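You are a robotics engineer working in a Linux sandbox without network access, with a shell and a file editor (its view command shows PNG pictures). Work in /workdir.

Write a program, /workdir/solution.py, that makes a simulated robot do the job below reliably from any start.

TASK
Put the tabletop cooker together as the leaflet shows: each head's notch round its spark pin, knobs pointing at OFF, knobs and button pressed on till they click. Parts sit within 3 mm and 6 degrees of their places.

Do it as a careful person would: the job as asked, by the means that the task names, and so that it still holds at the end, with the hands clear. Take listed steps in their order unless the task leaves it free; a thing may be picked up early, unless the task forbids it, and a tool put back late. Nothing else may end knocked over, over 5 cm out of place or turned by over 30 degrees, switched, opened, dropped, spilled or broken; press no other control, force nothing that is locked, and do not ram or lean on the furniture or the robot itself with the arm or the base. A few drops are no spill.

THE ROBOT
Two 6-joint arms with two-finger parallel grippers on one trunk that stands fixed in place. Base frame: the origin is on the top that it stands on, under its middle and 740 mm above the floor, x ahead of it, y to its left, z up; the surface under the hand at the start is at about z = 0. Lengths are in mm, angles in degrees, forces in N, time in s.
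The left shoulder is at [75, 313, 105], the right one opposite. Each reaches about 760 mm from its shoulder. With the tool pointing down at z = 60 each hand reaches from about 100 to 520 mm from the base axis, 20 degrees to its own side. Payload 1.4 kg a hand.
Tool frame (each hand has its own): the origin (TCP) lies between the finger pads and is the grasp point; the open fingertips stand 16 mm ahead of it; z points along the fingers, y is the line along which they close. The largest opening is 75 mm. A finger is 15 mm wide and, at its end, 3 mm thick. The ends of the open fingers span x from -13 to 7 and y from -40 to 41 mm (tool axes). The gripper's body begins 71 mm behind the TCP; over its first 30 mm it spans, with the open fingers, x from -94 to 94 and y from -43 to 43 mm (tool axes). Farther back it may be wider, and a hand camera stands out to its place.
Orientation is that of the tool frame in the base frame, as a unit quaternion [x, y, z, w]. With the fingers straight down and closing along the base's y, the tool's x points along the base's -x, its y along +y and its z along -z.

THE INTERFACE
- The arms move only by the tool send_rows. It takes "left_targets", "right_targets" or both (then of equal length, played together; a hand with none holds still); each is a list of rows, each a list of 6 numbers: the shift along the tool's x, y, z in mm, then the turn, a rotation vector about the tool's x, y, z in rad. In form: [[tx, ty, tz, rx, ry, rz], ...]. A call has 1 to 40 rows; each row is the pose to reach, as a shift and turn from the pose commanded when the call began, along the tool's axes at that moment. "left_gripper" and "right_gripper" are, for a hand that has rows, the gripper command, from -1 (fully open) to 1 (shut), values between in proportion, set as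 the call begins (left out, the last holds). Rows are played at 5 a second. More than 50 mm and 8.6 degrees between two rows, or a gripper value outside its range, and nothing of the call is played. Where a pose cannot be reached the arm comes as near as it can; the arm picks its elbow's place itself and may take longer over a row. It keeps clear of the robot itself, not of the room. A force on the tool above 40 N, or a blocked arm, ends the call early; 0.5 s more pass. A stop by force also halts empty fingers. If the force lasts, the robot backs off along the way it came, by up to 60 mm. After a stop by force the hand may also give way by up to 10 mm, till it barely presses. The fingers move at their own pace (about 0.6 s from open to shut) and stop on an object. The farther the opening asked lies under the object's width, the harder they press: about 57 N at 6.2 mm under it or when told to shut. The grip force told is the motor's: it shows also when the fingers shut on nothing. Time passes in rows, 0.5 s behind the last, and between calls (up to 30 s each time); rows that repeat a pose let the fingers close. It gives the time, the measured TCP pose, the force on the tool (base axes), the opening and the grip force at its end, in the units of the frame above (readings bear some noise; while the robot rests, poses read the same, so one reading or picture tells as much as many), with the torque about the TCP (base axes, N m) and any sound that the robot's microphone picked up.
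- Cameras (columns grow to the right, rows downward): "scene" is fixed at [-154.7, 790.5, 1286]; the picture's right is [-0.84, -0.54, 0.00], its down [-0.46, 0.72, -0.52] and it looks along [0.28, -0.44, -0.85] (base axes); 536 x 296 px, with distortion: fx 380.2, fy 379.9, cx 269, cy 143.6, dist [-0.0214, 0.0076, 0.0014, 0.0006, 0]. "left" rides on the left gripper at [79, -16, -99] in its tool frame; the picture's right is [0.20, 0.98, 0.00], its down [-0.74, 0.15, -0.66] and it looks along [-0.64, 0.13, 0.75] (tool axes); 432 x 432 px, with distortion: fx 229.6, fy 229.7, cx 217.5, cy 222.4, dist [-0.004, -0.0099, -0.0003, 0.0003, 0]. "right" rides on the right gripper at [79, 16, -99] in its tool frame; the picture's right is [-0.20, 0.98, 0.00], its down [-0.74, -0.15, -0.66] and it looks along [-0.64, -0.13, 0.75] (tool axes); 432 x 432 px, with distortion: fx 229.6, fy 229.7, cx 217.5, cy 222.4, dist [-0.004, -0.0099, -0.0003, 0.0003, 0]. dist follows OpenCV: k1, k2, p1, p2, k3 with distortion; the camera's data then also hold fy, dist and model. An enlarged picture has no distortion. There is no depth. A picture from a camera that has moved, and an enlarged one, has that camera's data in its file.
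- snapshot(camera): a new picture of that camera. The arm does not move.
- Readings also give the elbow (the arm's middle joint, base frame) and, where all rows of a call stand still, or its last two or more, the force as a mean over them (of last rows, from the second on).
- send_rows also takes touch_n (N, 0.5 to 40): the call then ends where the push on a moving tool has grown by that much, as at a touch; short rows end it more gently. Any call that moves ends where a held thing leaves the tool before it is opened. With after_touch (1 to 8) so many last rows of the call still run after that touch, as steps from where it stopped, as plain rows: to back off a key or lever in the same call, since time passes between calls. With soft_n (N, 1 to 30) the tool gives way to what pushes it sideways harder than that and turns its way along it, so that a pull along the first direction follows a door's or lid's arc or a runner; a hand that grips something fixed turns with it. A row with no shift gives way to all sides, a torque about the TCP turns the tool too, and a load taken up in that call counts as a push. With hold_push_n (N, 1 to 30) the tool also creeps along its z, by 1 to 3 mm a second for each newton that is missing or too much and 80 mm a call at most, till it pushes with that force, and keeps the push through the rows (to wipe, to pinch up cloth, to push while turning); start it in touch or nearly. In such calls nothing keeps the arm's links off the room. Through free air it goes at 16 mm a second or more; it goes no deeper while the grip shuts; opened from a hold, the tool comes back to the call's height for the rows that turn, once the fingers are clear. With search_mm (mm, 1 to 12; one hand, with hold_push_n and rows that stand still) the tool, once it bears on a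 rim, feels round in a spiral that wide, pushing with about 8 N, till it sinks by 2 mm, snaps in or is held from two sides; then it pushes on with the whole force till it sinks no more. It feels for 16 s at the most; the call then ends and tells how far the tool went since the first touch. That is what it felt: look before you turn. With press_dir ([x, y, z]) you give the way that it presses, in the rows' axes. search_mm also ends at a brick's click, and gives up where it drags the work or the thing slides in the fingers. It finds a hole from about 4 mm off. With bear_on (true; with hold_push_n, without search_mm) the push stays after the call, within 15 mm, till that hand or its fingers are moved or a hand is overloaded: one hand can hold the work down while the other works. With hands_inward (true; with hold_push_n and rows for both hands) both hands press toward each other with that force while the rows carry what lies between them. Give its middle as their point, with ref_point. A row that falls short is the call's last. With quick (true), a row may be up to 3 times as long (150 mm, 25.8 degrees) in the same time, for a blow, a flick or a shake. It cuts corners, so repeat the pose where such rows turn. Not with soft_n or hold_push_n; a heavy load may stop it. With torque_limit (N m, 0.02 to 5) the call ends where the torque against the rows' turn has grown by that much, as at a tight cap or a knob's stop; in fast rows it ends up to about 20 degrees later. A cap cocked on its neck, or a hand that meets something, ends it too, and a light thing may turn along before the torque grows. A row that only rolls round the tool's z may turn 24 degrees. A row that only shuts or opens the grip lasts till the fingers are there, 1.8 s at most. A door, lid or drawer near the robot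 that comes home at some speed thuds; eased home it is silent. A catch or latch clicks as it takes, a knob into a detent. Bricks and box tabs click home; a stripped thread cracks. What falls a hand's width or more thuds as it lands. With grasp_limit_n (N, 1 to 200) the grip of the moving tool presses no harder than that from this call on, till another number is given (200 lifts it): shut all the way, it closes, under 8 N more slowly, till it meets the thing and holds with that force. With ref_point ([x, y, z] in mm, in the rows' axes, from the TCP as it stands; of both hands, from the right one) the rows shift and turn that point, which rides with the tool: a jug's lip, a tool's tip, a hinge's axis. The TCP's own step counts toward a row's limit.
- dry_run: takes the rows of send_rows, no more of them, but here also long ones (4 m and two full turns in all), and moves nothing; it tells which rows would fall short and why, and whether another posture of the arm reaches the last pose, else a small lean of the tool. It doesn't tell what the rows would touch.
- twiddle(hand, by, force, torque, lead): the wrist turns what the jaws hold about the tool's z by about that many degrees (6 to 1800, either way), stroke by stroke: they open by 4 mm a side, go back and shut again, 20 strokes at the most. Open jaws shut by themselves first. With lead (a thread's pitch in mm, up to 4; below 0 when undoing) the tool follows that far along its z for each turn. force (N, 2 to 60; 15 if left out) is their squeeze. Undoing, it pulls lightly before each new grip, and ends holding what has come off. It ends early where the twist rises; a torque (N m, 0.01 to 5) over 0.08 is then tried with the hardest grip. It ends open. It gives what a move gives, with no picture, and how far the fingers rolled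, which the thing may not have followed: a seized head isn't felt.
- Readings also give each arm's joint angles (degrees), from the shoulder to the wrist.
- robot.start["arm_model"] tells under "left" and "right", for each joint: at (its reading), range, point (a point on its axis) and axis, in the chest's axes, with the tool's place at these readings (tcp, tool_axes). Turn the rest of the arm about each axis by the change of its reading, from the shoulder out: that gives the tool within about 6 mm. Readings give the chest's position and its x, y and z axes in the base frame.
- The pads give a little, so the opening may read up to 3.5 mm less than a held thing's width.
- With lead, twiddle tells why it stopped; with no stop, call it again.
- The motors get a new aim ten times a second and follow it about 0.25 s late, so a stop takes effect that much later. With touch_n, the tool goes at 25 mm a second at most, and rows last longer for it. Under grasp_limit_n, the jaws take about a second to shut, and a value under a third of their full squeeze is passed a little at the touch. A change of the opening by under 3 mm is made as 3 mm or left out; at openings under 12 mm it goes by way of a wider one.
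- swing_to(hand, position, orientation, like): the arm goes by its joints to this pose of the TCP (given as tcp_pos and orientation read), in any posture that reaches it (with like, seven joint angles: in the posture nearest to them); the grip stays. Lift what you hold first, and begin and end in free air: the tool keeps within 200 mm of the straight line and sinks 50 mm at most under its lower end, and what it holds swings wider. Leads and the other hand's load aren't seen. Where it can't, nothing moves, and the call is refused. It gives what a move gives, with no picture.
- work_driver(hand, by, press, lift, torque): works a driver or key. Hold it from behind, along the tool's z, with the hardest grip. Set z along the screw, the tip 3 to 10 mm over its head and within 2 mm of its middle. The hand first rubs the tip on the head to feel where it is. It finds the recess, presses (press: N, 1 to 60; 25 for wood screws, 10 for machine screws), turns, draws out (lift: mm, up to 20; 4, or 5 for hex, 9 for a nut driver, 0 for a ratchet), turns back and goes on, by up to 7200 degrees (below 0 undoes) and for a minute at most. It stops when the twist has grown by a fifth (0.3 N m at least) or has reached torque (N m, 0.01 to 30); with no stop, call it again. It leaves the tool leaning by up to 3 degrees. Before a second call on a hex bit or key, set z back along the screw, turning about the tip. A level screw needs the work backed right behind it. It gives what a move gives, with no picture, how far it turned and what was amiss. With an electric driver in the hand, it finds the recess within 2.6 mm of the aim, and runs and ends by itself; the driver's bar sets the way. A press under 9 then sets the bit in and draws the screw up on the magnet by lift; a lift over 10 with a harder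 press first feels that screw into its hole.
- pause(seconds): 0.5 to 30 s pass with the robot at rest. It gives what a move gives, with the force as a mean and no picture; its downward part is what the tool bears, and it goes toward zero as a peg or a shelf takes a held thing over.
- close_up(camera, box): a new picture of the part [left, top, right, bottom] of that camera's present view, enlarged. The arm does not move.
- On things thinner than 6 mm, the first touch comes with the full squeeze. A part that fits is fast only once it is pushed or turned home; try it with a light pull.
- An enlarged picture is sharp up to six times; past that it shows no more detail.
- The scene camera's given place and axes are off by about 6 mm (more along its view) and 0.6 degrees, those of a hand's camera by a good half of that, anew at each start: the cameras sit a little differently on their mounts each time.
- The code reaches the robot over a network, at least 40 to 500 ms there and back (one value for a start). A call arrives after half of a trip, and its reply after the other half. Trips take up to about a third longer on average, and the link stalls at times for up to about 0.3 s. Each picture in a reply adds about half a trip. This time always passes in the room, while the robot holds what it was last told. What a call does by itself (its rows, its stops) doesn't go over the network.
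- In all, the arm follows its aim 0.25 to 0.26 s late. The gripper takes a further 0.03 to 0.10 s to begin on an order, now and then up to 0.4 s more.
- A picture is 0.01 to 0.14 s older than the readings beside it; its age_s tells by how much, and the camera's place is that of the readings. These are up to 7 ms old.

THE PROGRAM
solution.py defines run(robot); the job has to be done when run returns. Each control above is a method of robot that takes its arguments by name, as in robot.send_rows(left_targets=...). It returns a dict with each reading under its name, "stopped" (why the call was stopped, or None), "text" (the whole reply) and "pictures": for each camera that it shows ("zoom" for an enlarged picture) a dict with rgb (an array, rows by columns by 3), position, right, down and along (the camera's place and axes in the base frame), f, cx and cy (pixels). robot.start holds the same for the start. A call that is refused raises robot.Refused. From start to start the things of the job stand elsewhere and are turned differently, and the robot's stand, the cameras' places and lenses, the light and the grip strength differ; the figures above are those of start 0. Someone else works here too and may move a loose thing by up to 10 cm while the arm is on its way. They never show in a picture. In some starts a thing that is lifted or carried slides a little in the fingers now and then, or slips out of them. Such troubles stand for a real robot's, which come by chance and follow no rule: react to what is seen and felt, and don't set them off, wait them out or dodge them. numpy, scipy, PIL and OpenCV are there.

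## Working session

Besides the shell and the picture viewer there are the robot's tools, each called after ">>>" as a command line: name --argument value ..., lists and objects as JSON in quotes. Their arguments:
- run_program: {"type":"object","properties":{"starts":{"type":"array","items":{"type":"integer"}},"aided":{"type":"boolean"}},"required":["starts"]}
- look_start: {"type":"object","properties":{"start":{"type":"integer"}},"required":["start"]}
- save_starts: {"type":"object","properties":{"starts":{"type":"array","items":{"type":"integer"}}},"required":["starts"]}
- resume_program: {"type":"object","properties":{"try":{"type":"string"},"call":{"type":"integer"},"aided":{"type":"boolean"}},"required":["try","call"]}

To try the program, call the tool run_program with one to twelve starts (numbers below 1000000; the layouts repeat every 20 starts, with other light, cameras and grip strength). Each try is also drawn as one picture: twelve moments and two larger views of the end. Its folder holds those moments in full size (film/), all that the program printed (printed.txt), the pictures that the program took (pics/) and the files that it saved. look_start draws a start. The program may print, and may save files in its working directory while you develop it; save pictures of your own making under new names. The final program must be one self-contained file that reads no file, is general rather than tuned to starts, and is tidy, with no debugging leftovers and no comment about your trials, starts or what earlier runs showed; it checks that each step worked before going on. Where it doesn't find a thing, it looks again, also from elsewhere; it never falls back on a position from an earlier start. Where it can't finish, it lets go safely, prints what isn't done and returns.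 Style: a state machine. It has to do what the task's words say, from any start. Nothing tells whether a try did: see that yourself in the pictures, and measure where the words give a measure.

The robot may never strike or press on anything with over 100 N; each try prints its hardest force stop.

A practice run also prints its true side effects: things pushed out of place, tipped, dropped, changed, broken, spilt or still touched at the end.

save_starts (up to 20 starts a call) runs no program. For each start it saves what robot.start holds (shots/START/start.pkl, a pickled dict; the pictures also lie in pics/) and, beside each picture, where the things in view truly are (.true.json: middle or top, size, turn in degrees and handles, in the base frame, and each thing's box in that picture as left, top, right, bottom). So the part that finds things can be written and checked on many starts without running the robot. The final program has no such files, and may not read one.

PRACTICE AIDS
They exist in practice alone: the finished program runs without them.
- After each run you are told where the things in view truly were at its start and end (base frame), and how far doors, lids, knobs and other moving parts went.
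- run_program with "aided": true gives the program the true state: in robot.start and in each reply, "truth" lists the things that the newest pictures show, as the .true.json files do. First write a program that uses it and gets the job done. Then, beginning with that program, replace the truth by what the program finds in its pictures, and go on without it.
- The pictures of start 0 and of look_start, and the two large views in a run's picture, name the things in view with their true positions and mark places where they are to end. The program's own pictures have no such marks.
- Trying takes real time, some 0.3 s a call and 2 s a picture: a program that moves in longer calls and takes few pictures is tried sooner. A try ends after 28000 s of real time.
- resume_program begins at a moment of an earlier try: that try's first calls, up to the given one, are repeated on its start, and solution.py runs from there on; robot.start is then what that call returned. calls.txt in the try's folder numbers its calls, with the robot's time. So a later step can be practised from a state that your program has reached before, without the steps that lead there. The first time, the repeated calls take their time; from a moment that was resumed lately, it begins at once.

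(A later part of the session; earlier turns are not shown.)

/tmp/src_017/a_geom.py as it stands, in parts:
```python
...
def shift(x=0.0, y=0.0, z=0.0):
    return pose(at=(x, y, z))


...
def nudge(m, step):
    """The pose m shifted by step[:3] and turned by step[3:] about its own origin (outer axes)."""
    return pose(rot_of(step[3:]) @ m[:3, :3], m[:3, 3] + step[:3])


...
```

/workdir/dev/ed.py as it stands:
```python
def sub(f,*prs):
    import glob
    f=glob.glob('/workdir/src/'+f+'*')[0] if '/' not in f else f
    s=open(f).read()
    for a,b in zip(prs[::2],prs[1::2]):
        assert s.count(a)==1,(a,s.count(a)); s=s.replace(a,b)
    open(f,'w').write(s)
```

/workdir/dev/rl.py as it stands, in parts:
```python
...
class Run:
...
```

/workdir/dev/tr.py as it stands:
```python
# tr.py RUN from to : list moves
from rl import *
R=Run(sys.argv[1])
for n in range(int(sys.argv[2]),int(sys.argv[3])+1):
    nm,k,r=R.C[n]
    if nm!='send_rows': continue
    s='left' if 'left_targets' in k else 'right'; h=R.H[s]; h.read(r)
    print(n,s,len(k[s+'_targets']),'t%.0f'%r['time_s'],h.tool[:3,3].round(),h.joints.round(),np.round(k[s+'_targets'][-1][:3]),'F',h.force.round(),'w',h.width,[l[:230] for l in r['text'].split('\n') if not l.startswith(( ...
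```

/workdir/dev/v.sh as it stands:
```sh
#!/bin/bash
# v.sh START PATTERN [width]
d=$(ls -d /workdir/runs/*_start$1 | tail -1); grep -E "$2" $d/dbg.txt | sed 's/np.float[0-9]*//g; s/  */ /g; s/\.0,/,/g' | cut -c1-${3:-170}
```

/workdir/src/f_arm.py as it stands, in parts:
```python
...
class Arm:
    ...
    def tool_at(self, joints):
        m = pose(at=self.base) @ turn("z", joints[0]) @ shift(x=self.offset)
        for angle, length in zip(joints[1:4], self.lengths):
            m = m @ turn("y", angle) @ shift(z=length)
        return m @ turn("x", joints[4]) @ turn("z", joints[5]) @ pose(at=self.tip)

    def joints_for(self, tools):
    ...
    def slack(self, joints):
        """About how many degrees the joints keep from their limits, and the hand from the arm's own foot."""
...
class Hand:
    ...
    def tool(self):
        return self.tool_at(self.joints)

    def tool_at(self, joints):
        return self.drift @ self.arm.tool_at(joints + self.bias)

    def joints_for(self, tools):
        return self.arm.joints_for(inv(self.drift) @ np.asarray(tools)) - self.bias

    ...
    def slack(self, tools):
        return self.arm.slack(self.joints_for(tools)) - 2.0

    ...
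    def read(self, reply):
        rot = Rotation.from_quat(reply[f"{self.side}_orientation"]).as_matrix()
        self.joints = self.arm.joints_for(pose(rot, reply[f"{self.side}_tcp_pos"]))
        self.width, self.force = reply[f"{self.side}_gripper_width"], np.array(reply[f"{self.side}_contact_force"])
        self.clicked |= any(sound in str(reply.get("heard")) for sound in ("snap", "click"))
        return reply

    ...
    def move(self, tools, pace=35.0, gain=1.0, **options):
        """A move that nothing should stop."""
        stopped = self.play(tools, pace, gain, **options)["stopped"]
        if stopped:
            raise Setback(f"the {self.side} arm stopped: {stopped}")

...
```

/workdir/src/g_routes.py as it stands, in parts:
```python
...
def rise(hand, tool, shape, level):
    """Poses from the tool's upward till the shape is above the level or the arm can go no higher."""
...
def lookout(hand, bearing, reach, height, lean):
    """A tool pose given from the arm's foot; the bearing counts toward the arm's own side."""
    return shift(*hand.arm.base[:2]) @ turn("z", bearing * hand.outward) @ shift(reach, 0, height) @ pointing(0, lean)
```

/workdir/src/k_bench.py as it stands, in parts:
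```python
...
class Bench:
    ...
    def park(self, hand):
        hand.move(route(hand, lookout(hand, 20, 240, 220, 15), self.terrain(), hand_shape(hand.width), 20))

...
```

```bash
cd /workdir/dev; python3 tr.py 55 476 497; python3 tr.py 55 579 588; cd ..; dev/v.sh 55 '^\[(47[5-9]|48.|58.) ' 200 | head -40
```

```text
476 left 17 t632 [537. 439.  87.] [17. 51. 28. 86. 12. 23.] [ 28. 403.  96.] F [-3. -0.  0.] w 25.3 []
477 left 2 t633 [536. 437.  65.] [17. 53. 28. 86. 12. 23.] [ 3. -1. 15.] F [-9. -3. -3.] w 25.3 []
478 left 1 t634 [537. 434.  65.] [17. 54. 27. 87. 12. 23.] [-2. -0. -1.] F [-1. -0. -1.] w 25.3 []
479 left 1 t635 [538. 436.  65.] [17. 53. 28. 85. 12. 23.] [-1.  1. -2.] F [-4. -1. -1.] w 25.3 []
481 left 1 t636 [542. 435.  66.] [17. 54. 26. 86. 12. 23.] [-5.  1.  5.] F [-6. -3. -2.] w 25.3 []
482 left 3 t638 [551. 434.  42.] [16. 58. 25. 84. 12. 23.] [-2.  2. 27.] F [-11.  -4.  -2.] w 25.3 []
483 left 1 t639 [553. 433.  39.] [16. 59. 24. 85. 12. 23.] [-1. -1.  2.] F [-12.  -3.  -2.] w 25.3 []
484 left 1 t640 [554. 432.  39.] [16. 58. 25. 84. 12. 23.] [0. 0. 0.] F [-0.  1.  0.] w 11.2 []
485 left 3 t641 [550. 431.  43.] [16. 63. 14. 92. 12. 23.] [ -6.  -2. -19.] F [7. 2. 0.] w 11.2 []
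486 left 14 t645 [370. 535.  94.] [44. 19. 79. 73. 35. 70.] [174.  66. -72.] F [-3. -4. -3.] w 10.9 ['stops so far: 1', 'stopped in row 14 (left hand): the arm was blocked; the commanded pose is now the measured one']
487 left 12 t649 [371. 537.  63.] [ 34.   8. 104.  34.  -4.  -2.] [30. -1. 34.] F [1. 0. 0.] w 10.9 ['stops so far: 1']
488 left 1 t650 [369. 533.  53.] [ 34.   8. 107.  31.  -4.  -4.] [ 9. -2.  6.] F [2. 2. 1.] w 10.9 ['stops so far: 1']
489 left 1 t651 [369. 530.  52.] [ 33.   8. 107.  31.  -4.  -4.] [ 2. -1.  0.] F [ 2.  2. -0.] w 10.9 ['stops so far: 1']
490 left 1 t651 [368. 532.  50.] [ 33.   8. 107.  31.  -4.  -4.] [1. 1. 0.] F [-2. -1. -1.] w 10.9 ['stops so far: 1']
491 left 4 t653 [371. 532.  40.] [ 33.   9. 108.  28.  -5.  -4.] [ 8. -0. 11.] F [1. 1. 1.] w 10.9 ['stops so far: 1']
492 left 2 t654 [373. 535.  39.] [ 33.  10. 108.  27.  -4.  -4.] [ 3. -0.  4.] F [0. 0. 2.] w 10.9 ['stops so far: 1']
493 left 1 t655 [373. 535.  39.] [ 33.  10. 109.  27.  -5.  -4.] [-9. -0. -2.] F [-3. -1. -2.] w 10.9 ['stops so far: 1']
494 left 1 t656 [373. 535.  39.] [ 33.  10. 109.  27.  -5.  -4.] [0. 0. 0.] F [-2. -1. -0.] w 25.0 ['stops so far: 1']
495 left 3 t657 [360. 524.  63.] [ 33.   4. 110.  32.  -5.  -4.] [  4.   1. -31.] F [ 3.  4. -0.] w 25.0 ['stops so far: 1']
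496 left 5 t659 [369. 538. 128.] [35. 33. 47. 96. -1. -1.] [-60.   7. -51.] F [-5. -4. -3.] w 25.0 ['stops so far: 1']
497 left 1 t660 [370. 538. 127.] [35. 34. 46. 97. -1. -1.] [0. 0. 0.] F [-2. -2. -0.] w 74.9 ['stops so far: 1']
579 left 1 t761 [365. 130. 157.] [-27.  19.  61.  92.   1.   5.] [0. 0. 0.] F [-1.  1. -0.] w 34.2 ['stops so far: 1']
580 left 15 t765 [316. 468.  82.] [31. 21. 76. 88. -0.  2.] [217. 242.  41.] F [1. 1. 1.] w 34.2 ['stops so far: 1']
581 left 2 t766 [311. 467.  65.] [31. 22. 79. 85. -0.  2.] [ 4.  3. 16.] F [1. 0. 1.] w 34.2 ['stops so far: 1']
582 left 1 t767 [308. 466.  62.] [31. 22. 80. 85. -0.  3.] [2. 1. 2.] F [0. 0. 0.] w 34.2 ['stops so far: 1']
584 left 1 t768 [308. 469.  56.] [31. 22. 81. 83. -1.  3.] [-1.  2.  7.] F [-1. -0.  1.] w 34.2 ['stops so far: 1']
585 left 3 t769 [307. 469.  31.] [31. 23. 85. 78. -1.  3.] [-2. -0. 24.] F [ 0. -0.  1.] w 34.2 ['stops so far: 1']
586 left 1 t770 [306. 469.  29.] [31. 24. 85. 78. -1.  3.] [0. 0. 0.] F [-1.  0. -1.] w 0.0 ['stops so far: 1']
587 left 1 t772 [306. 469.  29.] [31. 24. 85. 78. -1.  3.] [0. 0. 0.] F [ 0. -0.  1.] w 14.1 ['stops so far: 1']
588 left 9 t774 [308. 470. 144.] [31. 17. 66. 98. -1.  2.] [  12.    0. -117.] F [-2. -2. -3.] w 14.1 ['stops so far: 1']
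[480 635s] pre [ 3.1 0.1 0.6 -0.4 0.2 -0.7] 0.72 126
[483 639s] at [-0.3 0.1 0.2 0.1 0.1 0. ] [-12.5 -2.9 -2. ]
[484 640s] width 11.2 59.3
[485 641s] == CARRY
[486 645s] SETBACK the left arm stopped: stopped in row 14 (left hand): the arm was blocked; the commanded pose is now the measured one
[486 645s] == RECOVER
[486 645s] == CARRY
[487 649s] == SET_DOWN
[583 767s] pre [ 0. 1. -0.1 -0. 0. 0. ] 0.86 131
[585 769s] at [ 0.2 0.3 -0.2 -0.2 -0.1 0.2] [ 0. -0.4 1.1]
[586 770s] width 0.0 45.1
[586 770s] SETBACK the fingers missed the spark button
[586 770s] == RECOVER
```

```bash
cd /workdir/dev; cat > lead.py <<'E'
from rl import *
def sents(R):
    S={s:h.arm.tool_at(h.joints) for s,h in R.H.items()}
    for n,(nm,k,r) in enumerate(R.C):
        if nm!='send_rows': continue
        s='left' if 'left_targets' in k else 'right'; h=R.H[s]; h.read(r)
        rows=np.array([S[s]@nudge(np.eye(4),np.array(x)) for x in k[s+'_targets']])
        yield n,h,h.arm.joints_for(rows),r
        S[s]=h.arm.tool_at(h.joints) if r['stopped'] or 'out of reach' in r['text'] else rows[-1]
if __name__=='__main__':
    R=Run('55'); print(R.H['left'].arm.limits.T)
    for n,h,J,r in sents(R):
        if n in(485,486): print(J.round(),h.joints,[h.tool_at(j)[2,3].round() for j in J]); print(r['text'][-600:]) if n==486 else 0
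    D=[]
    for d in sorted(glob.glob('/workdir/runs/019*')):
        R=Run(d.split('/')[-1])
        for n,h,J,r in sents(R):
            if len(J)>8 and not r['stopped'] and 'start52' not in d: D.append(J[-1]-h.joints)
            extra=[l[:150] for l in r['text'].split('\n') if not l.startswith(('left_','right_','time','chest','left joints','right joints','stops so','heard'))]
            if extra: print(d[-7:],n,h.joints.round(),extra)
    print(np.percentile(D,[0,.1,1,50,99,99.9,100],axis=0))
E
export OMP_NUM_THREADS=1 OPENBLAS_NUM_THREADS=1; timeout 500 python3 lead.py | sed 's/np.float64//g'
```

```text
[[-110.    -42.     12.    -74.23  -88.   -118.  ]
 [ 110.    118.    161.23  101.77   88.    118.  ]]
[[16. 60. 20. 87. 12. 23.]
 [16. 61. 17. 89. 12. 23.]
 [16. 62. 14. 91. 12. 23.]] [16.06 62.97 14.18 91.98 11.8  22.93] [(42.0), (49.0), (55.0)]
[[16. 60. 15. 91. 12. 23.]
 [16. 58. 16. 91. 12. 23.]
 [16. 56. 16. 91. 12. 23.]
 [16. 54. 14. 92. 12. 23.]
 [20. 50. 22. 90. 15. 30.]
 [24. 45. 30. 89. 18. 37.]
 [27. 40. 38. 87. 21. 43.]
 [31. 36. 46. 86. 24. 50.]
 [35. 31. 54. 84. 27. 57.]
 [39. 27. 62. 82. 30. 64.]
 [43. 22. 70. 81. 33. 71.]
 [43. 22. 74. 76. 33. 71.]
 [43. 23. 77. 73. 33. 71.]
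 [43. 23. 78. 71. 33. 71.]] [43.52 19.24 78.57 72.57 35.04 70.21] [(65.0), (80.0), (100.0), (121.0), (122.0), (123.0), (123.0), (122.0), (120.0), (116.0), (112.0), (92.0), (77.0), (67.0)]
[138.0, 374.1, 354.0]
right_tcp_pos: [281.5, -385.4, 231.9]
right_orientation: [0.153, 0.972, -0.038, 0.175]
right_contact_force: [0.1, 0.6, 0.2]
right_torque: [0.0, -0.03, -0.01]
right_gripper_width: 25.0
right_grasp_force: 0.1
right_joint angles: [-20.4, -11.7, 0.0, 89.9, 81.2, 90.4, -2.5]
right_elbow: [28.0, -288.0, 363.8]
left joints allow a turn about the tool's z of: [40.0, -200.0]
chest position: [-0.1, 0.1, 104.9]
chest axes: [[1.0, 0.0, 0.0], [0.0, 1.0, 0.0], [0.0, 0.0, 1.0]]
stops so far: 1
stopped in row 14 (left hand): the arm was blocked; the commanded pose is now the measured one
start40 344 [-10. -40. 128.  80.  -9.  43.] ["left hand out of reach, approached as far as the arm can: row 14 (row 14: the arm would meet the robot's body; short by 6.0 mm and 0.0 degrees)"]
start40 345 [-10. -40. 128.  80.  -9.  43.] ["left hand out of reach, approached as far as the arm can: row 1 (row 1: the arm would meet the robot's body; short by 10.0 mm and 0.0 degrees)"]
start40 346 [-10. -40. 128.  80.  -9.  43.] ["left hand out of reach, approached as far as the arm can: row 1 (row 1: the arm would meet the robot's body; short by 9.0 mm and 0.0 degrees)"]
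start40 347 [-10. -40. 128.  80.  -9.  43.] ["left hand out of reach, approached as far as the arm can: row 1 (row 1: the arm would meet the robot's body; short by 8.0 mm and 0.0 degrees)"]
start40 349 [-10. -40. 128.  80.  -9.  43.] ["left hand out of reach, approached as far as the arm can: row 1 (row 1: the arm would meet the robot's body; short by 12.0 mm and 0.0 degrees)"]
start41 245 [29.  9. 78. 82. -2. 14.] ['stopped in row 6 (right hand): the held thing left the tool; the commanded pose is now the measured one']
start43 355 [  4.  -3. 102.  93.  -1.   1.] ['stopped in row 5 (left hand): the held thing left the tool; the commanded pose is now the measured one']
start43 416 [ 33. -33. 129.  79.   7. -45.] ["left hand out of reach, approached as far as the arm can: row 1 (row 1: the arm would meet the robot's body; short by 7.0 mm and 0.0 degrees)"]
start43 417 [ 33. -33. 129.  79.   7. -45.] ["left hand out of reach, approached as far as the arm can: row 1 (row 1: the arm would meet the robot's body; short by 8.0 mm and 1.0 degrees)"]
start43 418 [ 33. -33. 129.  79.   7. -45.] ["left hand out of reach, approached as far as the arm can: row 1 (row 1: the arm would meet the robot's body; short by 8.0 mm and 1.0 degrees)"]
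start52 172 [-40.  50.  34.  88.  -3. -25.] ['stopped in row 1 (left hand): the held thing left the tool; the commanded pose is now the measured one']
start52 264 [14. 30. 53. 95. -1. 10.] ['stopped in row 8 (left hand): the held thing left the tool; the commanded pose is now the measured one']
start52 327 [22. 33. 49. 95. -1. 29.] ['stopped in row 5 (left hand): the held thing left the tool; the commanded pose is now the measured one']
start55 486 [44. 19. 79. 73. 35. 70.] ['stopped in row 14 (left hand): the arm was blocked; the commanded pose is now the measured one']
[[-1.   -1.79 -1.75 -4.19 -0.89 -1.28]
 [-0.93 -1.79 -1.65 -2.92 -0.83 -1.22]
 [-0.72 -1.51 -1.43 -1.49 -0.62 -0.8 ]
 [ 0.   -0.08  0.16 -0.1   0.02  0.  ]
 [ 0.77  0.92  1.65  0.8   1.19  0.67]
 [ 0.98  1.26  3.13  1.18  1.46  0.84]
 [ 0.99  1.3   3.77  1.34  1.52  0.85]]
```

```bash
cd /workdir/dev; cat pr3.py | head -40; cat > /tmp/g.py <<'E'
import sys; sys.path.insert(0,'/workdir/dev')
from lead import *
for d in sorted(glob.glob('/workdir/runs/01[3-9]*')):
    R=Run(d.split('/')[-1])
    for n,h,J,r in sents(R):
        if "robot's body" in r['text']: print(d[-11:],n,h.side,J[-1].round(),h.joints.round(),'%.1f %.1f'%(h.arm.slack(J[-1]),h.arm.slack(h.joints)),h.arm.tool_at(h.joints)[:3,3].round(),h.width)
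E
export OMP_NUM_THREADS=1 OPENBLAS_NUM_THREADS=1; timeout 500 python3 /tmp/g.py; cd ..; dev/v.sh 40 'plan lid 1' 250;  dev/v.sh 43 'plan lid 1' 250
```

```text
from rl import *
import re
R=Run('015_start15'); H={h.side:h for h in Bench(R).hands}
P=pickle.load(open('/workdir/runs/016_start15/probe.pkl','rb')); B=[];OK=[]
T=Terrain([(POST,np.eye(4))]+[(ARM_FOOT,shift(*h.arm.base[:2])) for h in H.values()],np.full(CELLS,-99.))
for side,tools,t in P:
    m=re.search(r'\(row (\d+): (.*?); short by ([\d.]+)',t); h=H[side]; n=int(m[1])-1 if m else len(tools)
    OK+=[(side,x) for x in tools[:max(0,n-1)]]
    if m and 'body' in m[2] and n>0: B.append((side,tools[n],float(m[3])))
if __name__=='__main__':
  S=np.array([H[s].slack(t) for s,t,_ in B]); print(len(B),np.percentile(S,[5,25,50,75,90,100]))
  for s,t,d in sorted(B,key=lambda b:-H[b[0]].slack(b[1])):
    h=H[s]
    if h.slack(t)>3 and T.room(t,hand_shape(66),2)>0: print(s[0],h.joints_for(t).round().astype(int),t[:3,3].round(),round(float(h.slack(t))),d)
013_start20 92 left [-90. -24. 118.  98.  -2.   5.] [-85. -20. 114.  96.  -2.   5.] -41.1 -26.8 [ 78. 206. 108.] 75.0
013_start20 96 right [ 97. -36. 121.  98.  -1.   3.] [ 94. -33. 116.  97.  -2.   3.] -56.5 -46.1 [  46. -220.  115.] 75.0
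/013_start6 342 left [ 40. -31. 126.  84.   2. -46.] [ 40. -31. 124.  86.   2. -46.] 6.6 6.0 [168. 342.  77.] 65.5
/013_start6 343 left [ 40. -31. 127.  82.   2. -46.] [ 40. -31. 124.  86.   2. -46.] 5.5 5.9 [168. 342.  77.] 65.5
/013_start6 344 left [ 40. -31. 127.  83.   2. -46.] [ 40. -31. 124.  86.   2. -46.] 5.3 5.9 [168. 342.  77.] 65.5
/013_start6 345 left [ 40. -31. 127.  83.   2. -46.] [ 40. -31. 124.  86.   2. -46.] 5.3 5.9 [168. 342.  77.] 65.5
/013_start6 347 left [ 39. -30. 129.  80.   1. -47.] [ 40. -31. 124.  86.   2. -46.] 5.1 5.8 [168. 342.  77.] 65.5
/013_start6 348 left [ 39. -29. 133.  75.   1. -47.] [ 40. -31. 124.  86.   2. -46.] 5.7 5.8 [168. 342.  77.] 65.5
/013_start6 349 left [ 39. -30. 131.  77.   1. -47.] [ 40. -31. 124.  86.   2. -46.] 4.9 5.8 [168. 342.  77.] 65.5
/013_start6 350 left [ 39. -30. 131.  77.   1. -47.] [ 40. -31. 124.  86.   2. -46.] 4.9 5.8 [168. 342.  77.] 65.5
/013_start6 393 left [  3. -31. 126.  84.   1.  53.] [  4. -31. 124.  86.   1.  54.] 2.0 3.4 [171. 341.  76.] 65.5
/013_start6 394 left [  5. -31. 127.  82.   1.  54.] [  5. -31. 124.  86.   1.  54.] 3.6 2.6 [170. 341.  76.] 65.5
/013_start6 395 left [  5. -31. 127.  83.   1.  54.] [  5. -31. 124.  86.   1.  54.] 3.3 2.5 [170. 341.  75.] 65.5
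/013_start6 396 left [  5. -31. 127.  83.   1.  54.] [  4. -31. 124.  86.   1.  54.] 3.3 2.6 [170. 341.  75.] 65.5
/013_start6 398 left [  5. -31. 130.  80.   1.  54.] [  4. -31. 124.  86.   1.  54.] 2.3 2.6 [170. 341.  75.] 65.5
/013_start6 399 left [  5. -30. 133.  76.   1.  54.] [  4. -31. 124.  86.   1.  54.] 1.5 2.5 [170. 341.  75.] 65.5
/013_start6 400 left [  5. -31. 132.  78.   1.  54.] [  4. -31. 124.  86.   1.  54.] 0.6 2.5 [170. 341.  75.] 65.5
/013_start6 401 left [  5. -31. 132.  78.   1.  54.] [  4. -31. 124.  86.   1.  54.] 0.6 2.5 [170. 340.  75.] 65.5
/013_start6 457 left [ 32. -30. 129.  85.  -6. -85.] [ 34. -31. 127.  87.  -4. -83.] -9.2 -10.0 [173. 339.  61.] 65.5
/013_start6 458 left [ 34. -29. 133.  80.  -5. -82.] [ 34. -31. 127.  87.  -4. -83.] -11.8 -10.1 [173. 338.  61.] 65.5
/013_start6 459 left [ 34. -30. 132.  82.  -5. -83.] [ 34. -31. 127.  87.  -4. -83.] -11.6 -10.1 [173. 338.  61.] 65.5
/013_start6 460 left [ 34. -30. 132.  82.  -5. -83.] [ 34. -31. 127.  87.  -4. -83.] -11.6 -10.1 [173. 338.  61.] 65.5
/013_start6 511 left [ 11. -31. 129.  86.   8.  90.] [ 10. -31. 128.  86.   7.  90.] -10.0 -9.1 [174. 343.  56.] 65.5
/013_start6 512 left [ 10. -30. 134.  80.   8.  89.] [ 10. -31. 128.  86.   7.  90.] -11.9 -9.1 [174. 343.  56.] 65.5
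/013_start6 513 left [ 10. -31. 132.  82.   8.  90.] [ 10. -31. 128.  86.   7.  90.] -11.6 -9.1 [174. 343.  56.] 65.5
/013_start6 514 left [ 10. -31. 132.  82.   8.  90.] [ 10. -31. 128.  86.   7.  90.] -11.6 -9.2 [174. 343.  56.] 65.5
/013_start6 562 left [  14.  -26.  132.   85.  -18. -105.] [  11.  -25.  127.   90.  -17. -108.] -11.8 -5.7 [173. 331.  47.] 65.5
/013_start6 563 left [  13.  -25.  130.   86.  -18. -106.] [  11.  -25.  128.   89.  -17. -108.] -8.8 -6.4 [173. 331.  46.] 65.5
/013_start6 564 left [  13.  -25.  131.   86.  -18. -106.] [  11.  -25.  128.   89.  -17. -108.] -9.0 -6.5 [173. 331.  46.] 65.5
/013_start6 615 left [ 38. -31. 126.  85.   2. -48.] [ 39. -31. 123.  88.   2. -46.] 2.6 4.0 [167. 340.  84.] 65.5
/013_start6 616 left [ 40. -31. 127.  83.   1. -46.] [ 39. -31. 123.  88.   1. -47.] 5.0 4.1 [167. 340.  84.] 65.5
/013_start6 617 left [ 40. -31. 126.  84.   1. -46.] [ 39. -31. 123.  88.   1. -46.] 4.9 4.0 [167. 340.  84.] 65.5
/013_start6 618 left [ 40. -31. 126.  84.   1. -46.] [ 39. -31. 123.  88.   1. -46.] 4.9 4.0 [167. 340.  84.] 65.5
/013_start6 620 left [ 39. -30. 129.  80.   1. -47.] [ 39. -31. 123.  88.   1. -46.] 5.1 4.0 [167. 340.  84.] 65.5
/013_start6 621 left [ 39. -30. 132.  76.   1. -47.] [ 39. -31. 123.  88.   1. -46.] 4.9 4.0 [167. 340.  84.] 65.5
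/013_start6 622 left [ 39. -30. 131.  78.   1. -47.] [ 39. -31. 123.  88.   1. -46.] 3.9 4.0 [167. 340.  84.] 65.5
/013_start6 623 left [ 39. -30. 131.  78.   1. -47.] [ 39. -31. 123.  88.   1. -46.] 3.9 4.0 [167. 340.  84.] 65.5
/013_start6 669 left [  5. -31. 125.  85.   2.  55.] [  5. -31. 125.  85.   1.  54.] 3.0 3.1 [171. 342.  74.] 65.5
/013_start6 670 left [  5. -31. 127.  82.   1.  54.] [  5. -31. 125.  85.   1.  54.] 3.4 3.2 [171. 342.  74.] 65.5
/013_start6 671 left [  5. -31. 127.  83.   1.  54.] [  5. -31. 125.  85.   1.  54.] 3.4 3.2 [171. 342.  74.] 65.5
/013_start6 672 left [  5. -31. 127.  83.   1.  54.] [  5. -31. 125.  85.   1.  54.] 3.4 3.1 [171. 342.  74.] 65.5
/013_start6 674 left [  5. -31. 130.  80.   2.  54.] [  5. -31. 125.  85.   1.  54.] 2.5 3.1 [171. 342.  74.] 65.5
/013_start6 675 left [  5. -30. 133.  75.   1.  54.] [  5. -31. 125.  85.   1.  54.] 1.9 3.1 [171. 342.  74.] 65.5
/013_start6 676 left [  5. -31. 132.  77.   1.  54.] [  5. -31. 125.  85.   1.  54.] 1.1 3.0 [171. 342.  74.] 65.5
/013_start6 677 left [  5. -31. 132.  77.   1.  54.] [  5. -31. 125.  85.   1.  54.] 1.0 3.0 [171. 342.  74.] 65.5
015_start15 333 left [ 61. -24. 140.  57.  15. -96.] [ 64. -29. 136.  67.  16. -94.] 18.2 12.6 [209. 403.  41.] 66.1
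015_start15 334 left [ 61. -27. 139.  61.  15. -96.] [ 63. -29. 136.  67.  16. -94.] 15.1 12.6 [209. 403.  41.] 66.1
015_start15 335 left [ 61. -27. 139.  61.  15. -96.] [ 63. -29. 136.  67.  16. -94.] 15.1 12.6 [209. 403.  41.] 66.1
015_start15 387 left [ 48. -26. 138.  51.  23.  44.] [ 49. -28. 137.  54.  24.  45.] 16.2 13.8 [205. 407.  20.] 66.1
015_start15 388 left [ 48. -27. 137.  52.  23.  44.] [ 49. -28. 137.  54.  24.  45.] 14.8 13.8 [205. 407.  20.] 66.1
015_start15 389 left [ 48. -27. 137.  52.  23.  44.] [ 49. -28. 137.  54.  24.  45.] 14.8 13.8 [205. 407.  20.] 66.1
015_start26 345 left [ 47. -27. 127.  82.   6. -40.] [ 47. -27. 126.  84.   6. -40.] 7.0 8.1 [166. 347.  68.] 66.0
015_start26 346 left [ 47. -27. 126.  83.   5. -40.] [ 47. -27. 126.  84.   6. -40.] 7.8 8.0 [166. 347.  68.] 66.0
015_start26 347 left [ 47. -27. 126.  83.   5. -40.] [ 47. -27. 126.  84.   6. -40.] 7.8 7.8 [166. 347.  68.] 66.0
015_start26 349 left [ 45. -25. 128.  80.   5. -41.] [ 46. -26. 127.  81.   6. -40.] 12.5 10.1 [166. 347.  58.] 66.0
015_start26 350 left [ 45. -24. 133.  74.   5. -42.] [ 45. -24. 131.  76.   5. -42.] 11.5 12.0 [168. 345.  36.] 66.0
015_start26 351 left [ 45. -24. 132.  74.   5. -42.] [ 45. -24. 131.  76.   5. -42.] 11.9 11.9 [168. 344.  36.] 66.0
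018_start46 317 left [ 45. -22. 133.  73.   6. -41.] [ 46. -25. 128.  80.   6. -40.] 12.5 10.2 [166. 347.  54.] 66.1
019_start40 344 left [ -9. -40. 132.  76.  -9.  44.] [-10. -40. 128.  80.  -9.  43.] 2.2 1.9 [186. 334.  81.] 65.7
019_start40 345 left [ -9. -39. 134.  73.  -9.  44.] [-10. -40. 128.  80.  -9.  43.] 2.8 1.9 [186. 334.  81.] 65.7
019_start40 346 left [ -9. -39. 134.  73.  -9.  44.] [-10. -40. 128.  80.  -9.  43.] 2.8 1.9 [186. 334.  81.] 65.7
019_start40 347 left [ -9. -39. 134.  73.  -9.  44.] [-10. -40. 128.  80.  -9.  43.] 2.8 1.9 [186. 334.  81.] 65.7
019_start40 349 left [ -9. -38. 135.  71.  -9.  44.] [-10. -40. 128.  80.  -9.  43.] 4.0 1.9 [186. 334.  81.] 65.7
019_start43 416 left [ 32. -32. 131.  77.   8. -46.] [ 33. -33. 129.  79.   7. -45.] 7.2 8.4 [186. 320.  63.] 66.0
019_start43 417 left [ 32. -33. 131.  77.   8. -46.] [ 33. -33. 129.  79.   7. -45.] 7.0 8.3 [186. 320.  63.] 66.0
019_start43 418 left [ 32. -33. 131.  77.   8. -46.] [ 33. -33. 129.  79.   7. -45.] 7.0 8.2 [186. 320.  63.] 66.0
[342 406s] plan lid 1 (207.2 337.5 5.5 y4.2 t24.9) left cost 15.89 15.89 hold (0, 0, 9.5) lean -10 cant 5 goal (388.5 208.2 80.9 y135.0 t0.0) [[-7, -35, 139, 64, -8, 46], [-3, 19, 77, 88, 9, -80]]
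[344 410s] plan lid 1 (210.6 309.9 7.4 y0.0 t32.1) left cost inf 28.44 hold (0, 0, 9.5) lean -45 cant 0 goal (304.0 332.0 16.2 y0.0 t23.0) [[4, -3, 120, 73, -1, 0], [6, 25, 88, 86, -2, 3]]
[413 492s] plan lid 1 (192.0 302.9 1.0 y-0.0 t6.6) left cost 15.6 15.6 hold (0, 0, 9.5) lean -5 cant 0 goal (407.4 150.8 80.9 y176.5 t0.0) [[30, -30, 137, 68, 8, -48], [-33, 23, 69, 86, -5, 73]]
```

```bash
cd /workdir; dev/v.sh 53 'examine pan|again|SETBACK|plan pan' 200; for s in 45 50; do dev/v.sh $s 'examine knob|SETBACK|plan knob' 130;  dev/v.sh $s 'pre |SETBACK' | grep -B3 SETB; done
```

```text
[80 145s] again [((0.91), '(197.0 -96.4 7.9 y0.0 t1.3)'), ((0.91), '(197.0 -96.4 7.9 y0.0 t1.3)'), ((0.91), '(197.0 -96.4 7.9 y-0.2 t1.3)'), ((0.91), '(197.0 -96.4 7.9 y-0.0 t1.3)'), ((0.91), '(197.0 
[82 149s] examine pan support (470.0 -260.0 9.0 y18.0 t0.0) [((0.85), '(465.2 -261.9 -0.5 y19.3 t3.7)'), ((0.85), '(465.2 -261.9 -0.6 y19.3 t3.7)')]
[96 178s] again [((0.65), '(173.3 351.6 8.6 y2.5 t19.8)'), ((0.61), '(173.3 351.6 8.6 y-1.3 t19.9)'), ((0.9), '(171.5 350.2 8.2 y-0.0 t1.3)'), ((0.9), '(171.5 350.2 8.2 y0.0 t1.3)'), ((0.9), '(171.5 3
[98 182s] examine pan support (388.0 598.0 9.0 y84.0 t0.0) [((0.25), '(390.2 618.2 16.0 y83.6 t6.4)'), ((0.25), '(389.6 613.8 16.3 y83.8 t7.3)')]
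[102 194s] examine pan support (420.0 324.0 9.0 y6.0 t0.0) [((0.25), '(422.4 316.2 -1.6 y-0.2 t1.6)'), ((0.25), '(424.1 317.3 -4.4 y-1.0 t8.0)')]
[105 203s] examine pan support (340.0 132.0 56.0 y42.0 t0.0) [((0.19), '(349.0 105.4 72.3 y45.4 t8.8)'), ((0.18), '(345.8 131.7 63.7 y40.2 t5.9)')]
[107 209s] examine pan support (338.0 4.0 56.0 y84.0 t0.0) [((0.24), '(349.6 2.6 76.0 y90.8 t2.2)'), ((0.2), '(354.8 23.8 89.5 y91.9 t2.4)')]
[358 558s] SETBACK a pan support is not in view
[400 622s] examine pan support (398.0 678.0 9.0 y84.0 t0.0) [((0.85), '(392.7 674.0 3.9 y84.3 t2.0)'), ((0.85), '(392.7 674.0 3.9 y84.3 t2.0)')]
[412 641s] plan pan support 0 (465.2 -261.9 -0.5 y19.3 t3.7) right cost 6.04 6.04 hold (42, 0, 41) lean 25 cant 0 goal (342.1 51.2 55.2 y88.4 t0.0) [[4, 32, 68, 61, -8, -11], [51, 38, 45, 78, -15, -33
[437 681s] plan pan support 1 (392.7 674.0 3.9 y84.3 t2.0) left cost 5.1 5.1 hold (42, 0, 41) lean 20 cant 5 goal (346.6 207.1 55.2 y-1.6 t0.0) [[52, 51, 35, 72, -9, -31], [-18, 4, 91, 63, -6, -16]]
[89 129s] examine knob (482.0 316.0 9.0 y0.0 t0.0) [((0.88), '(485.9 313.1 8.6 y-0.3 t0.7)'), ((0.88), '(485.9 313.1 8.6 y-0.3 t0.
[101 154s] examine knob (476.0 -174.0 9.0 y0.0 t0.0) [((0.9), '(481.4 -175.1 7.7 y-0.8 t0.6)'), ((0.9), '(481.4 -175.1 7.7 y-0.8 t
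[455 541s] plan knob 0 (481.4 -175.1 7.7 y-0.8 t0.6) right cost 2.57 2.57 hold (0, 0, 22) lean 10 cant 0 goal (305.7 -5.0 57.6 y0.
[495 585s] plan knob 1 (485.9 313.1 8.6 y-0.3 t0.7) left cost 1.43 1.43 hold (0, 0, 22) lean 5 cant 0 goal (303.6 151.0 57.6 y0.8 
[502 595s] SETBACK the knob is no longer where it was
[546 648s] examine knob (404.0 304.0 9.0 y0.0 t0.0) [((0.89), '(403.4 303.0 7.7 y7.9 t0.8)'), ((0.89), '(403.4 303.0 7.7 y7.9 t0.9
[567 668s] plan knob 1 (403.4 303.0 7.7 y7.9 t0.8) left cost 1.37 1.37 hold (0, 0, 22) lean 0 cant 0 goal (303.6 151.0 57.6 y0.8 t
[460 550s] pre [-0.8 1.8 -0.4 0. 0.1 0.4] 0.86 116
[500 594s] pre [ 6.9 -5. 4.5 -0.1 2. 0.1] 0.16 97
[502 595s] pre [16.7 -5.3 25.8 0.1 0.1 0.1] 0.09 89
[502 595s] SETBACK the knob is no longer where it was
[87 139s] examine knob (516.0 -202.0 9.0 y0.0 t0.0) [((0.87), '(519.1 -200.7 7.9 y53.8 t0.5)'), ((0.87), '(519.1 -200.7 7.9 y53.8 
[99 163s] examine knob (530.0 372.0 9.0 y0.0 t0.0) [((0.87), '(533.2 369.8 7.9 y-164.4 t26.4)'), ((0.87), '(533.2 369.8 7.9 y-164.
[443 593s] plan knob 0 (519.1 -200.7 7.9 y53.8 t0.5) right cost 3.54 3.54 hold (0, 0, 22) lean 10 cant 0 goal (270.0 2.1 57.5 y0.1
[476 634s] plan knob 1 (533.2 369.8 7.9 y-164.4 t26.4) left cost inf 23.3 hold (0, 0, 9) lean 40 cant 0 goal (276.0 438.0 11.5 y-9
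[486 655s] SETBACK the knob is no longer where it was
[529 714s] examine knob (270.0 2.0 56.0 y0.0 t0.0) [((1.0), '(270.9 2.0 56.1 y0.5 t0.9)'), ((1.0), '(270.3 2.5 57.0 y0.4 t1.8)')]
[531 720s] examine knob (576.0 340.0 9.0 y0.0 t0.0) [((0.81), '(582.5 342.3 1.1 y-169.1 t0.7)'), ((0.81), '(582.5 342.3 1.1 y-169.
[552 742s] plan knob 1 (582.5 342.3 1.1 y-169.1 t0.7) left cost inf 14.37 hold (0, 0, 22) lean 20 cant 0 goal (188.0 202.0 0.0 y-1
[573 782s] examine knob (188.0 202.0 10.0 y-150.0 t0.0) [((0.75), '(187.8 200.9 -0.8 y-150.9 t0.5)'), ((0.75), '(187.8 200.9 -0.8 
[573 782s] plan knob 1 (187.8 200.9 -0.8 y-150.9 t0.5) left cost 3.31 3.31 hold (0, 0, 22) lean 0 cant 0 goal (269.9 158.1 57.5 y0
[448 600s] pre [-0.4 2. 0.2 -0.2 0. 0.1] 0.82 115
[482 652s] pre [-7.4 -3. 1.7 -1.3 3.2 0. ] 0.23 124
[486 655s] pre [ 12.6 -13.3 20.2 1.1 -0.1 0.2] 0.24 99
[486 655s] SETBACK the knob is no longer where it was
```

```bash
cd /workdir/dev; python3 - <<'E'
from ed import sub
sub('f_','''        shoulder = np.arctan2(out, up) - np.arctan2(fore * np.sin(elbow), upper + fore * np.cos(elbow))
''','''        bent = np.maximum(elbow, np.radians(self.limits[2, 0] + 0.7))
        shoulder = np.arctan2(out, up) - np.arctan2(fore * np.sin(bent), upper + fore * np.cos(bent))
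''','dip - shoulder - elbow, sway','dip - shoulder - bent, sway',
'''    def joints_for(self, tools):
        rot = tools''','''    def joints_for(self, tools):
        """Out of reach the elbow comes out under its limit, and the other joints suit an elbow at that limit."""
        rot = tools''',
'''        gain tells how far that lead is renewed from the gap that they show now.
        """
        self.lead = self.lead + gain * (self.sent - self.joints - self.lead)
''','''        gain tells how far that lead is renewed from the gap that they show now, unless that
        gap is so wide that the hand must be leaning on something.
        """
        gap = self.sent - self.joints
        self.lead = self.lead + gain * (gap * (abs(gap) < [2, 3, 5, 6, 4, 4]).all() - self.lead)
''')
sub('l_','''        hand.move([shift(z=20) @ hand.tool], 10, 0.5)
''','''        hand.move(rise(hand, hand.tool, np.zeros((1, 3)), hand.tool[2, 3] + 19)[-1:], 10, 0.5)
''','self.bench.park(hand)','self.bench.park(hand, -25)')
sub('k_','def park(self, hand):','def park(self, hand, bearing=20):','lookout(hand, 20, 240, 220, 15), self','lookout(hand, bearing, 240, 220, 15), self')
E
grep -v "ok 1[3-6] .*\[\]" /tmp/m2 | sed 's/np.float64//'; wc -l /tmp/m2; python3 st.py 019 | cut -c1-260
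```

```text
83 /tmp/m2
019/40 [113 174s drip ring slide 1 [-3.6, -1.8, 0.5, 0.2, 0.3, 0.1]
019/40 [357 428s lid slide 1 [-1.1, 0.5, 1.1, -4.6, 0.0, -0.7]
019/41 [458 627s pan support slide 1 [-2.3, 0.3, 3.8, 0.2, -3.9, 0.1]
019/41 [499 679s pan support slide 1 [1.4, 0.2, 9.9, -0.5, -2.2, -0.2]
019/43 [152 211s drip ring slide 1 [-3.9, -1.4, -1.8, -0.4, -0.1, 0.1]
019/44 [147 237s drip ring slide 1 [-4.0, 1.4, -0.4, 0.5, -1.3, 0.1]
019/45 [168 230s drip ring slide 4 [-0.1, 0.2, 2.3, -0.6, -2.3, -0.0]
019/49 [111 193s drip ring slide 1 [-3.9, 1.2, 0.2, 0.0, -0.2, 0.1]
019/49 [179 282s burner head slide 1 [-1.3, -1.0, 1.0, 4.9, -0.4, -0.1]
019/52 [450 632s flame ring slide 2 [0.9, 0.3, 1.9, 0.1, 0.2, 0.0]
019/52 [552 763s pan support slide 1 [-3.3, -0.6, 2.4, -0.3, -3.7, -0.5]
019/53 [120 234s drip ring slide 1 [-5.1, -1.0, -0.0, -1.2, -0.4, 0.3]
drip ring    24 check [ 0.35 -0.1   0.19] max [1.2 0.6 0.4 0.4 0.4 0.5] sup 1.0 | low way [-0.5   0.25 -0.4 ] | depth -1.2 1.1 | pre 0.75 sight [0.64 0.49] aims 4.9 7
burner head  24 check [-0.14 -0.05  0.24] max [1.  0.9 0.6 0.7 0.8 0.4] sup 1.0 | low way [-0.2  0.2  0.1] | depth -1.5 0.4 | pre 0.66 sight [0.64 0.54] aims 4.7 7
flame ring   24 check [-0.2  -0.15  0.25] max [1.  1.4 0.6 0.5 0.7 0.2] sup 1.0 | low way [-0.1   0.05 -0.2 ] | depth -0.4 0.8 | pre 0.7 sight [0.69 0.59] aims 3.2 5
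lid          24 check [-0.54 -0.28  0.35] max [1.4 1.4 0.7 0.7 0.8 0.4] sup 1.0 | low way [0.05 0.15 0.1 ] | depth -0.9 1.5 | pre 0.63 sight [0.5  0.58] aims 3.9 6
pan support  24 check [ 0.23 -0.03  0.11] max [0.6 0.5 0.4 0.2 0.2 0.3] sup 1.0 | low way [-0.2  -0.1  -0.25] | depth -0.7 0.9 | pre 0.83 sight [0.61 0.61] aims 4.3 7
knob         24 check [-0.27  0.01 -0.29] max [1.1 0.6 1.  0.6 0.7 1.4] sup 1.0 | low way [ 0.4   0.   -1.15] | depth 0.2 1.6 | pre 0.09 sight [0.62 0.57] aims 3.2 5
spark button 12 check [-0.23  0.08  0.28] max [0.4 0.2 0.6 0.2 0.3 0.2] sup 1.0 | low way [ 0.6   0.05 -2.25] | depth 1.1 2.2 | pre 0.75 sight [0.6  0.56] aims 3.7 5
```

```bash
cd /workdir; grep -H "" runs/01[2-9]*/printed.txt | grep -v "put together" | sed 's/runs\///; s/\/printed.txt//; s/stopped in row.*hand): //; s/; the commanded.*//' | uniq -c | cut -c1-120; sed -n 130,192p src/d_vision.py
```

```text
      1 012_start0:GRASP: row 1 steps farther than a row can; nothing moved
      1 012_start0:GRASP: the fingers missed the lid
      5 012_start0:SURVEY: row 1 steps farther than a row can; nothing moved
      1 012_start0:Not fitted: lid, pan support, pan support, knob, knob, spark button
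      1 012_start1:CARRY: the right arm stopped: the held thing left the tool
      1 012_start1:CARRY: no clear way for the left hand
      1 012_start12:CARRY: no clear way for the left hand
      1 012_start4:CARRY: no clear way for the left hand
      1 013_start14:CARRY: the left arm stopped: the held thing left the tool
      1 013_start20:SURVEY: the right arm stopped: the arm was blocked
      1 013_start3:GRASP: the left arm stopped: the held thing left the tool
      2 013_start5:SEAT: the lid does not go down
      7 013_start6:GRASP: the fingers do not get round the lid
      1 013_start6:Not fitted: lid, pan support, pan support, knob, knob, spark button
      1 014_start6:{'stopped': 'None', 'text': "left hand would fall short: row 24, 25, 26, 27, 28, 29, 30, 31, 32, 33 (
      1 015_start11:PLAN: a knob is not in view
      1 015_start11:SURVEY: the right arm stopped: the arm was blocked
      1 015_start11:PLAN: a knob is not in view
      1 015_start11:SURVEY: the right arm stopped: the force on the tool passed its limit at 40 N (the readings are from
      1 015_start15:GRASP: the fingers do not get round the lid
      1 015_start15:GRASP: the pan support is no longer where it was
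      1 015_start59:GRASP: the fingers missed the lid
      1 015_start59:ALIGN: the lid has turned in the fingers
      5 015_start59:RECOVER: no free spot for the lid
      1 015_start59:Not fitted: lid, lid, pan support, pan support, knob, knob, spark button
      1 017_start23:GRASP: the spark button is no longer where it was
      1 017_start29:CARRY: the right arm stopped: the held thing left the tool
      6 017_start29:PLAN: a knob is not in view
      1 017_start29:GRASP: the knob is no longer where it was
      1 017_start29:PLAN: a knob is not in view
      1 017_start29:GRASP: the knob is no longer where it was
      1 017_start29:PLAN: a knob is not in view
      1 017_start29:Not fitted: knob, spark button
      1 017_start30:GRASP: the flame ring is no longer where it was
      1 017_start32:GRASP: the drip ring is no longer where it was
      1 017_start32:ALIGN: the pan support and its seat are not both in view
      1 017_start32:RELEASE: the pan support is not where it was put down
      2 017_start32:SEAT: the pan support does not go down
      1 017_start34:CARRY: the right arm stopped: the held thing left the tool
      2 017_start51:CARRY: the left arm stopped: the held thing left the tool
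      1 018_start29:CARRY: the right arm stopped: the held thing left the tool
      7 018_start55:CALIBRATE: no clear way for the right hand
      1 018_start55:Not fitted: drip ring, drip ring, burner head, burner head, flame ring, flame ring, lid, lid, pan su
      1 019_start41:CARRY: the right arm stopped: the held thing left the tool
      1 019_start43:CARRY: the left arm stopped: the held thing left the tool
      1 019_start45:GRASP: the knob is no longer where it was
      1 019_start50:GRASP: the knob is no longer where it was
      3 019_start52:CARRY: the left arm stopped: the held thing left the tool
      6 019_start52:CARRY: the left hand is held up on its way
      1 019_start53:PLAN: a pan support is not in view
      1 019_start55:CARRY: the left arm stopped: the arm was blocked
      1 019_start55:GRASP: the fingers missed the spark button

SHARP = (2.0, 1.0, 0.4)
Fit = collections.namedtuple("Fit", "pose support count doubt")


def slide(view, solids, where, reach, others=()):
    """The pose shifted across the view, by at most reach mm, to where it matches best, and its score."""
    outline = Outline(view, solids, where, others)
    if len(outline.uv) < 10:
        return where, 0.0
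    scale = view.scale(apply(where, outline.points.mean(0)))
    pixels, score = outline.best_slide(reach * scale)
    return shift(*view.camera[:3, :2] @ pixels / scale) @ where, score


def fit(views, solids, start, leeway, others=(), prior=None, blur=(2.5, 1.0, 0.4)):
    """Refine a model's pose against the edges in the views.

    leeway gives the standard deviations about the prior pose. Each round scatters many guesses by
    its blur (mm), pulls each onto the nearest edges and keeps the best. The result tells the share
    of the outline that lies on edges (support), its number of points and the pose's covariance.
    """
    result = Fit(start, 0.0, 0, np.diag(leeway ** 2))
    prior, stiffness = start if prior is None else prior, np.diag(leeway ** -2.0)
    scatter = np.random.default_rng(0).normal(size=(40, 6)) * np.linspace(0, 0.7, 40)[:, None]
    for mm in blur:
        where, rows = result.pose, []
        for view in views:
            outline = Outline(view, solids, where, others)
            if len(outline.uv) >= 6:
                scale = view.scale(apply(where, outline.points.mean(0)))
                fine = max(0.55, 0.11 * scale)
                place, clear = outline.crossings(3 * mm * scale)
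                moved = [view.project(apply(nudge(where, step), outline.points)) for step in np.eye(6) * 1e-4]
                jacobian = ((moved - outline.uv) * outline.normals).sum(2).T / 1e-4
                rows.append((jacobian / fine, place / fine, clear, np.full(len(place), max(1.0, mm * scale / fine))))
        if not rows:
            return result._replace(support=0.0, count=0)
        jacobian, place, clear, coarse = (np.concatenate(part) for part in zip(*rows))
        place, clear, back = place.T.astype(np.float32), clear.T.astype(np.float32), between(where, prior)
        products = (jacobian[:, :, None] * jacobian[:, None]).reshape(-1, 36)
        reach = np.linalg.inv((coarse ** -2 @ products).reshape(6, 6) / len(coarse) + stiffness / 2)
        steps = scatter @ np.linalg.cholesky((reach + reach.T) / 2).T
        for share in (0.6, 0.45, 0.3, 0.2, 0.12, 0.0, 0.0):
            width = np.maximum(1.2, share * coarse).astype(np.float32)
            miss = (place[:, None] - (steps @ jacobian.T).astype(np.float32)) / width
            weight = clear[:, None] / (1 + miss * miss) ** 2 / width ** 2
            hessian = (weight.sum(0) @ products).reshape(-1, 6, 6) + stiffness
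            pull = (weight * place[:, None]).sum(0) @ jacobian + stiffness @ back
            steps = np.linalg.solve(hessian, pull[..., None])[..., 0]
        hits = (clear[:, None] / (1 + (miss / 1.2) ** 4)).max(0).sum(1)
        best = np.argmax(hits - (((steps - back) / leeway) ** 2).sum(1))
        result = Fit(nudge(where, steps[best]), hits[best] / len(coarse), len(coarse), np.linalg.inv(hessian[best]))
    return result


def fits_near(views, solids, guesses, reach, leeway, others=(), blur=(3.0, 2.0, 1.0, 0.4), prior=None):
    """Fits that begin within reach mm of the likeliest of the guesses, the best first."""
    starts = sorted((slide(views[0], solids, guess, reach, others) for guess in guesses), key=lambda s: -s[1])
    fits = [fit(views, solids, start, leeway, others, prior, blur) for start, _ in starts[:8]]
    return sorted(fits, key=lambda found: -found.support * found.count / (found.count + 10))
```

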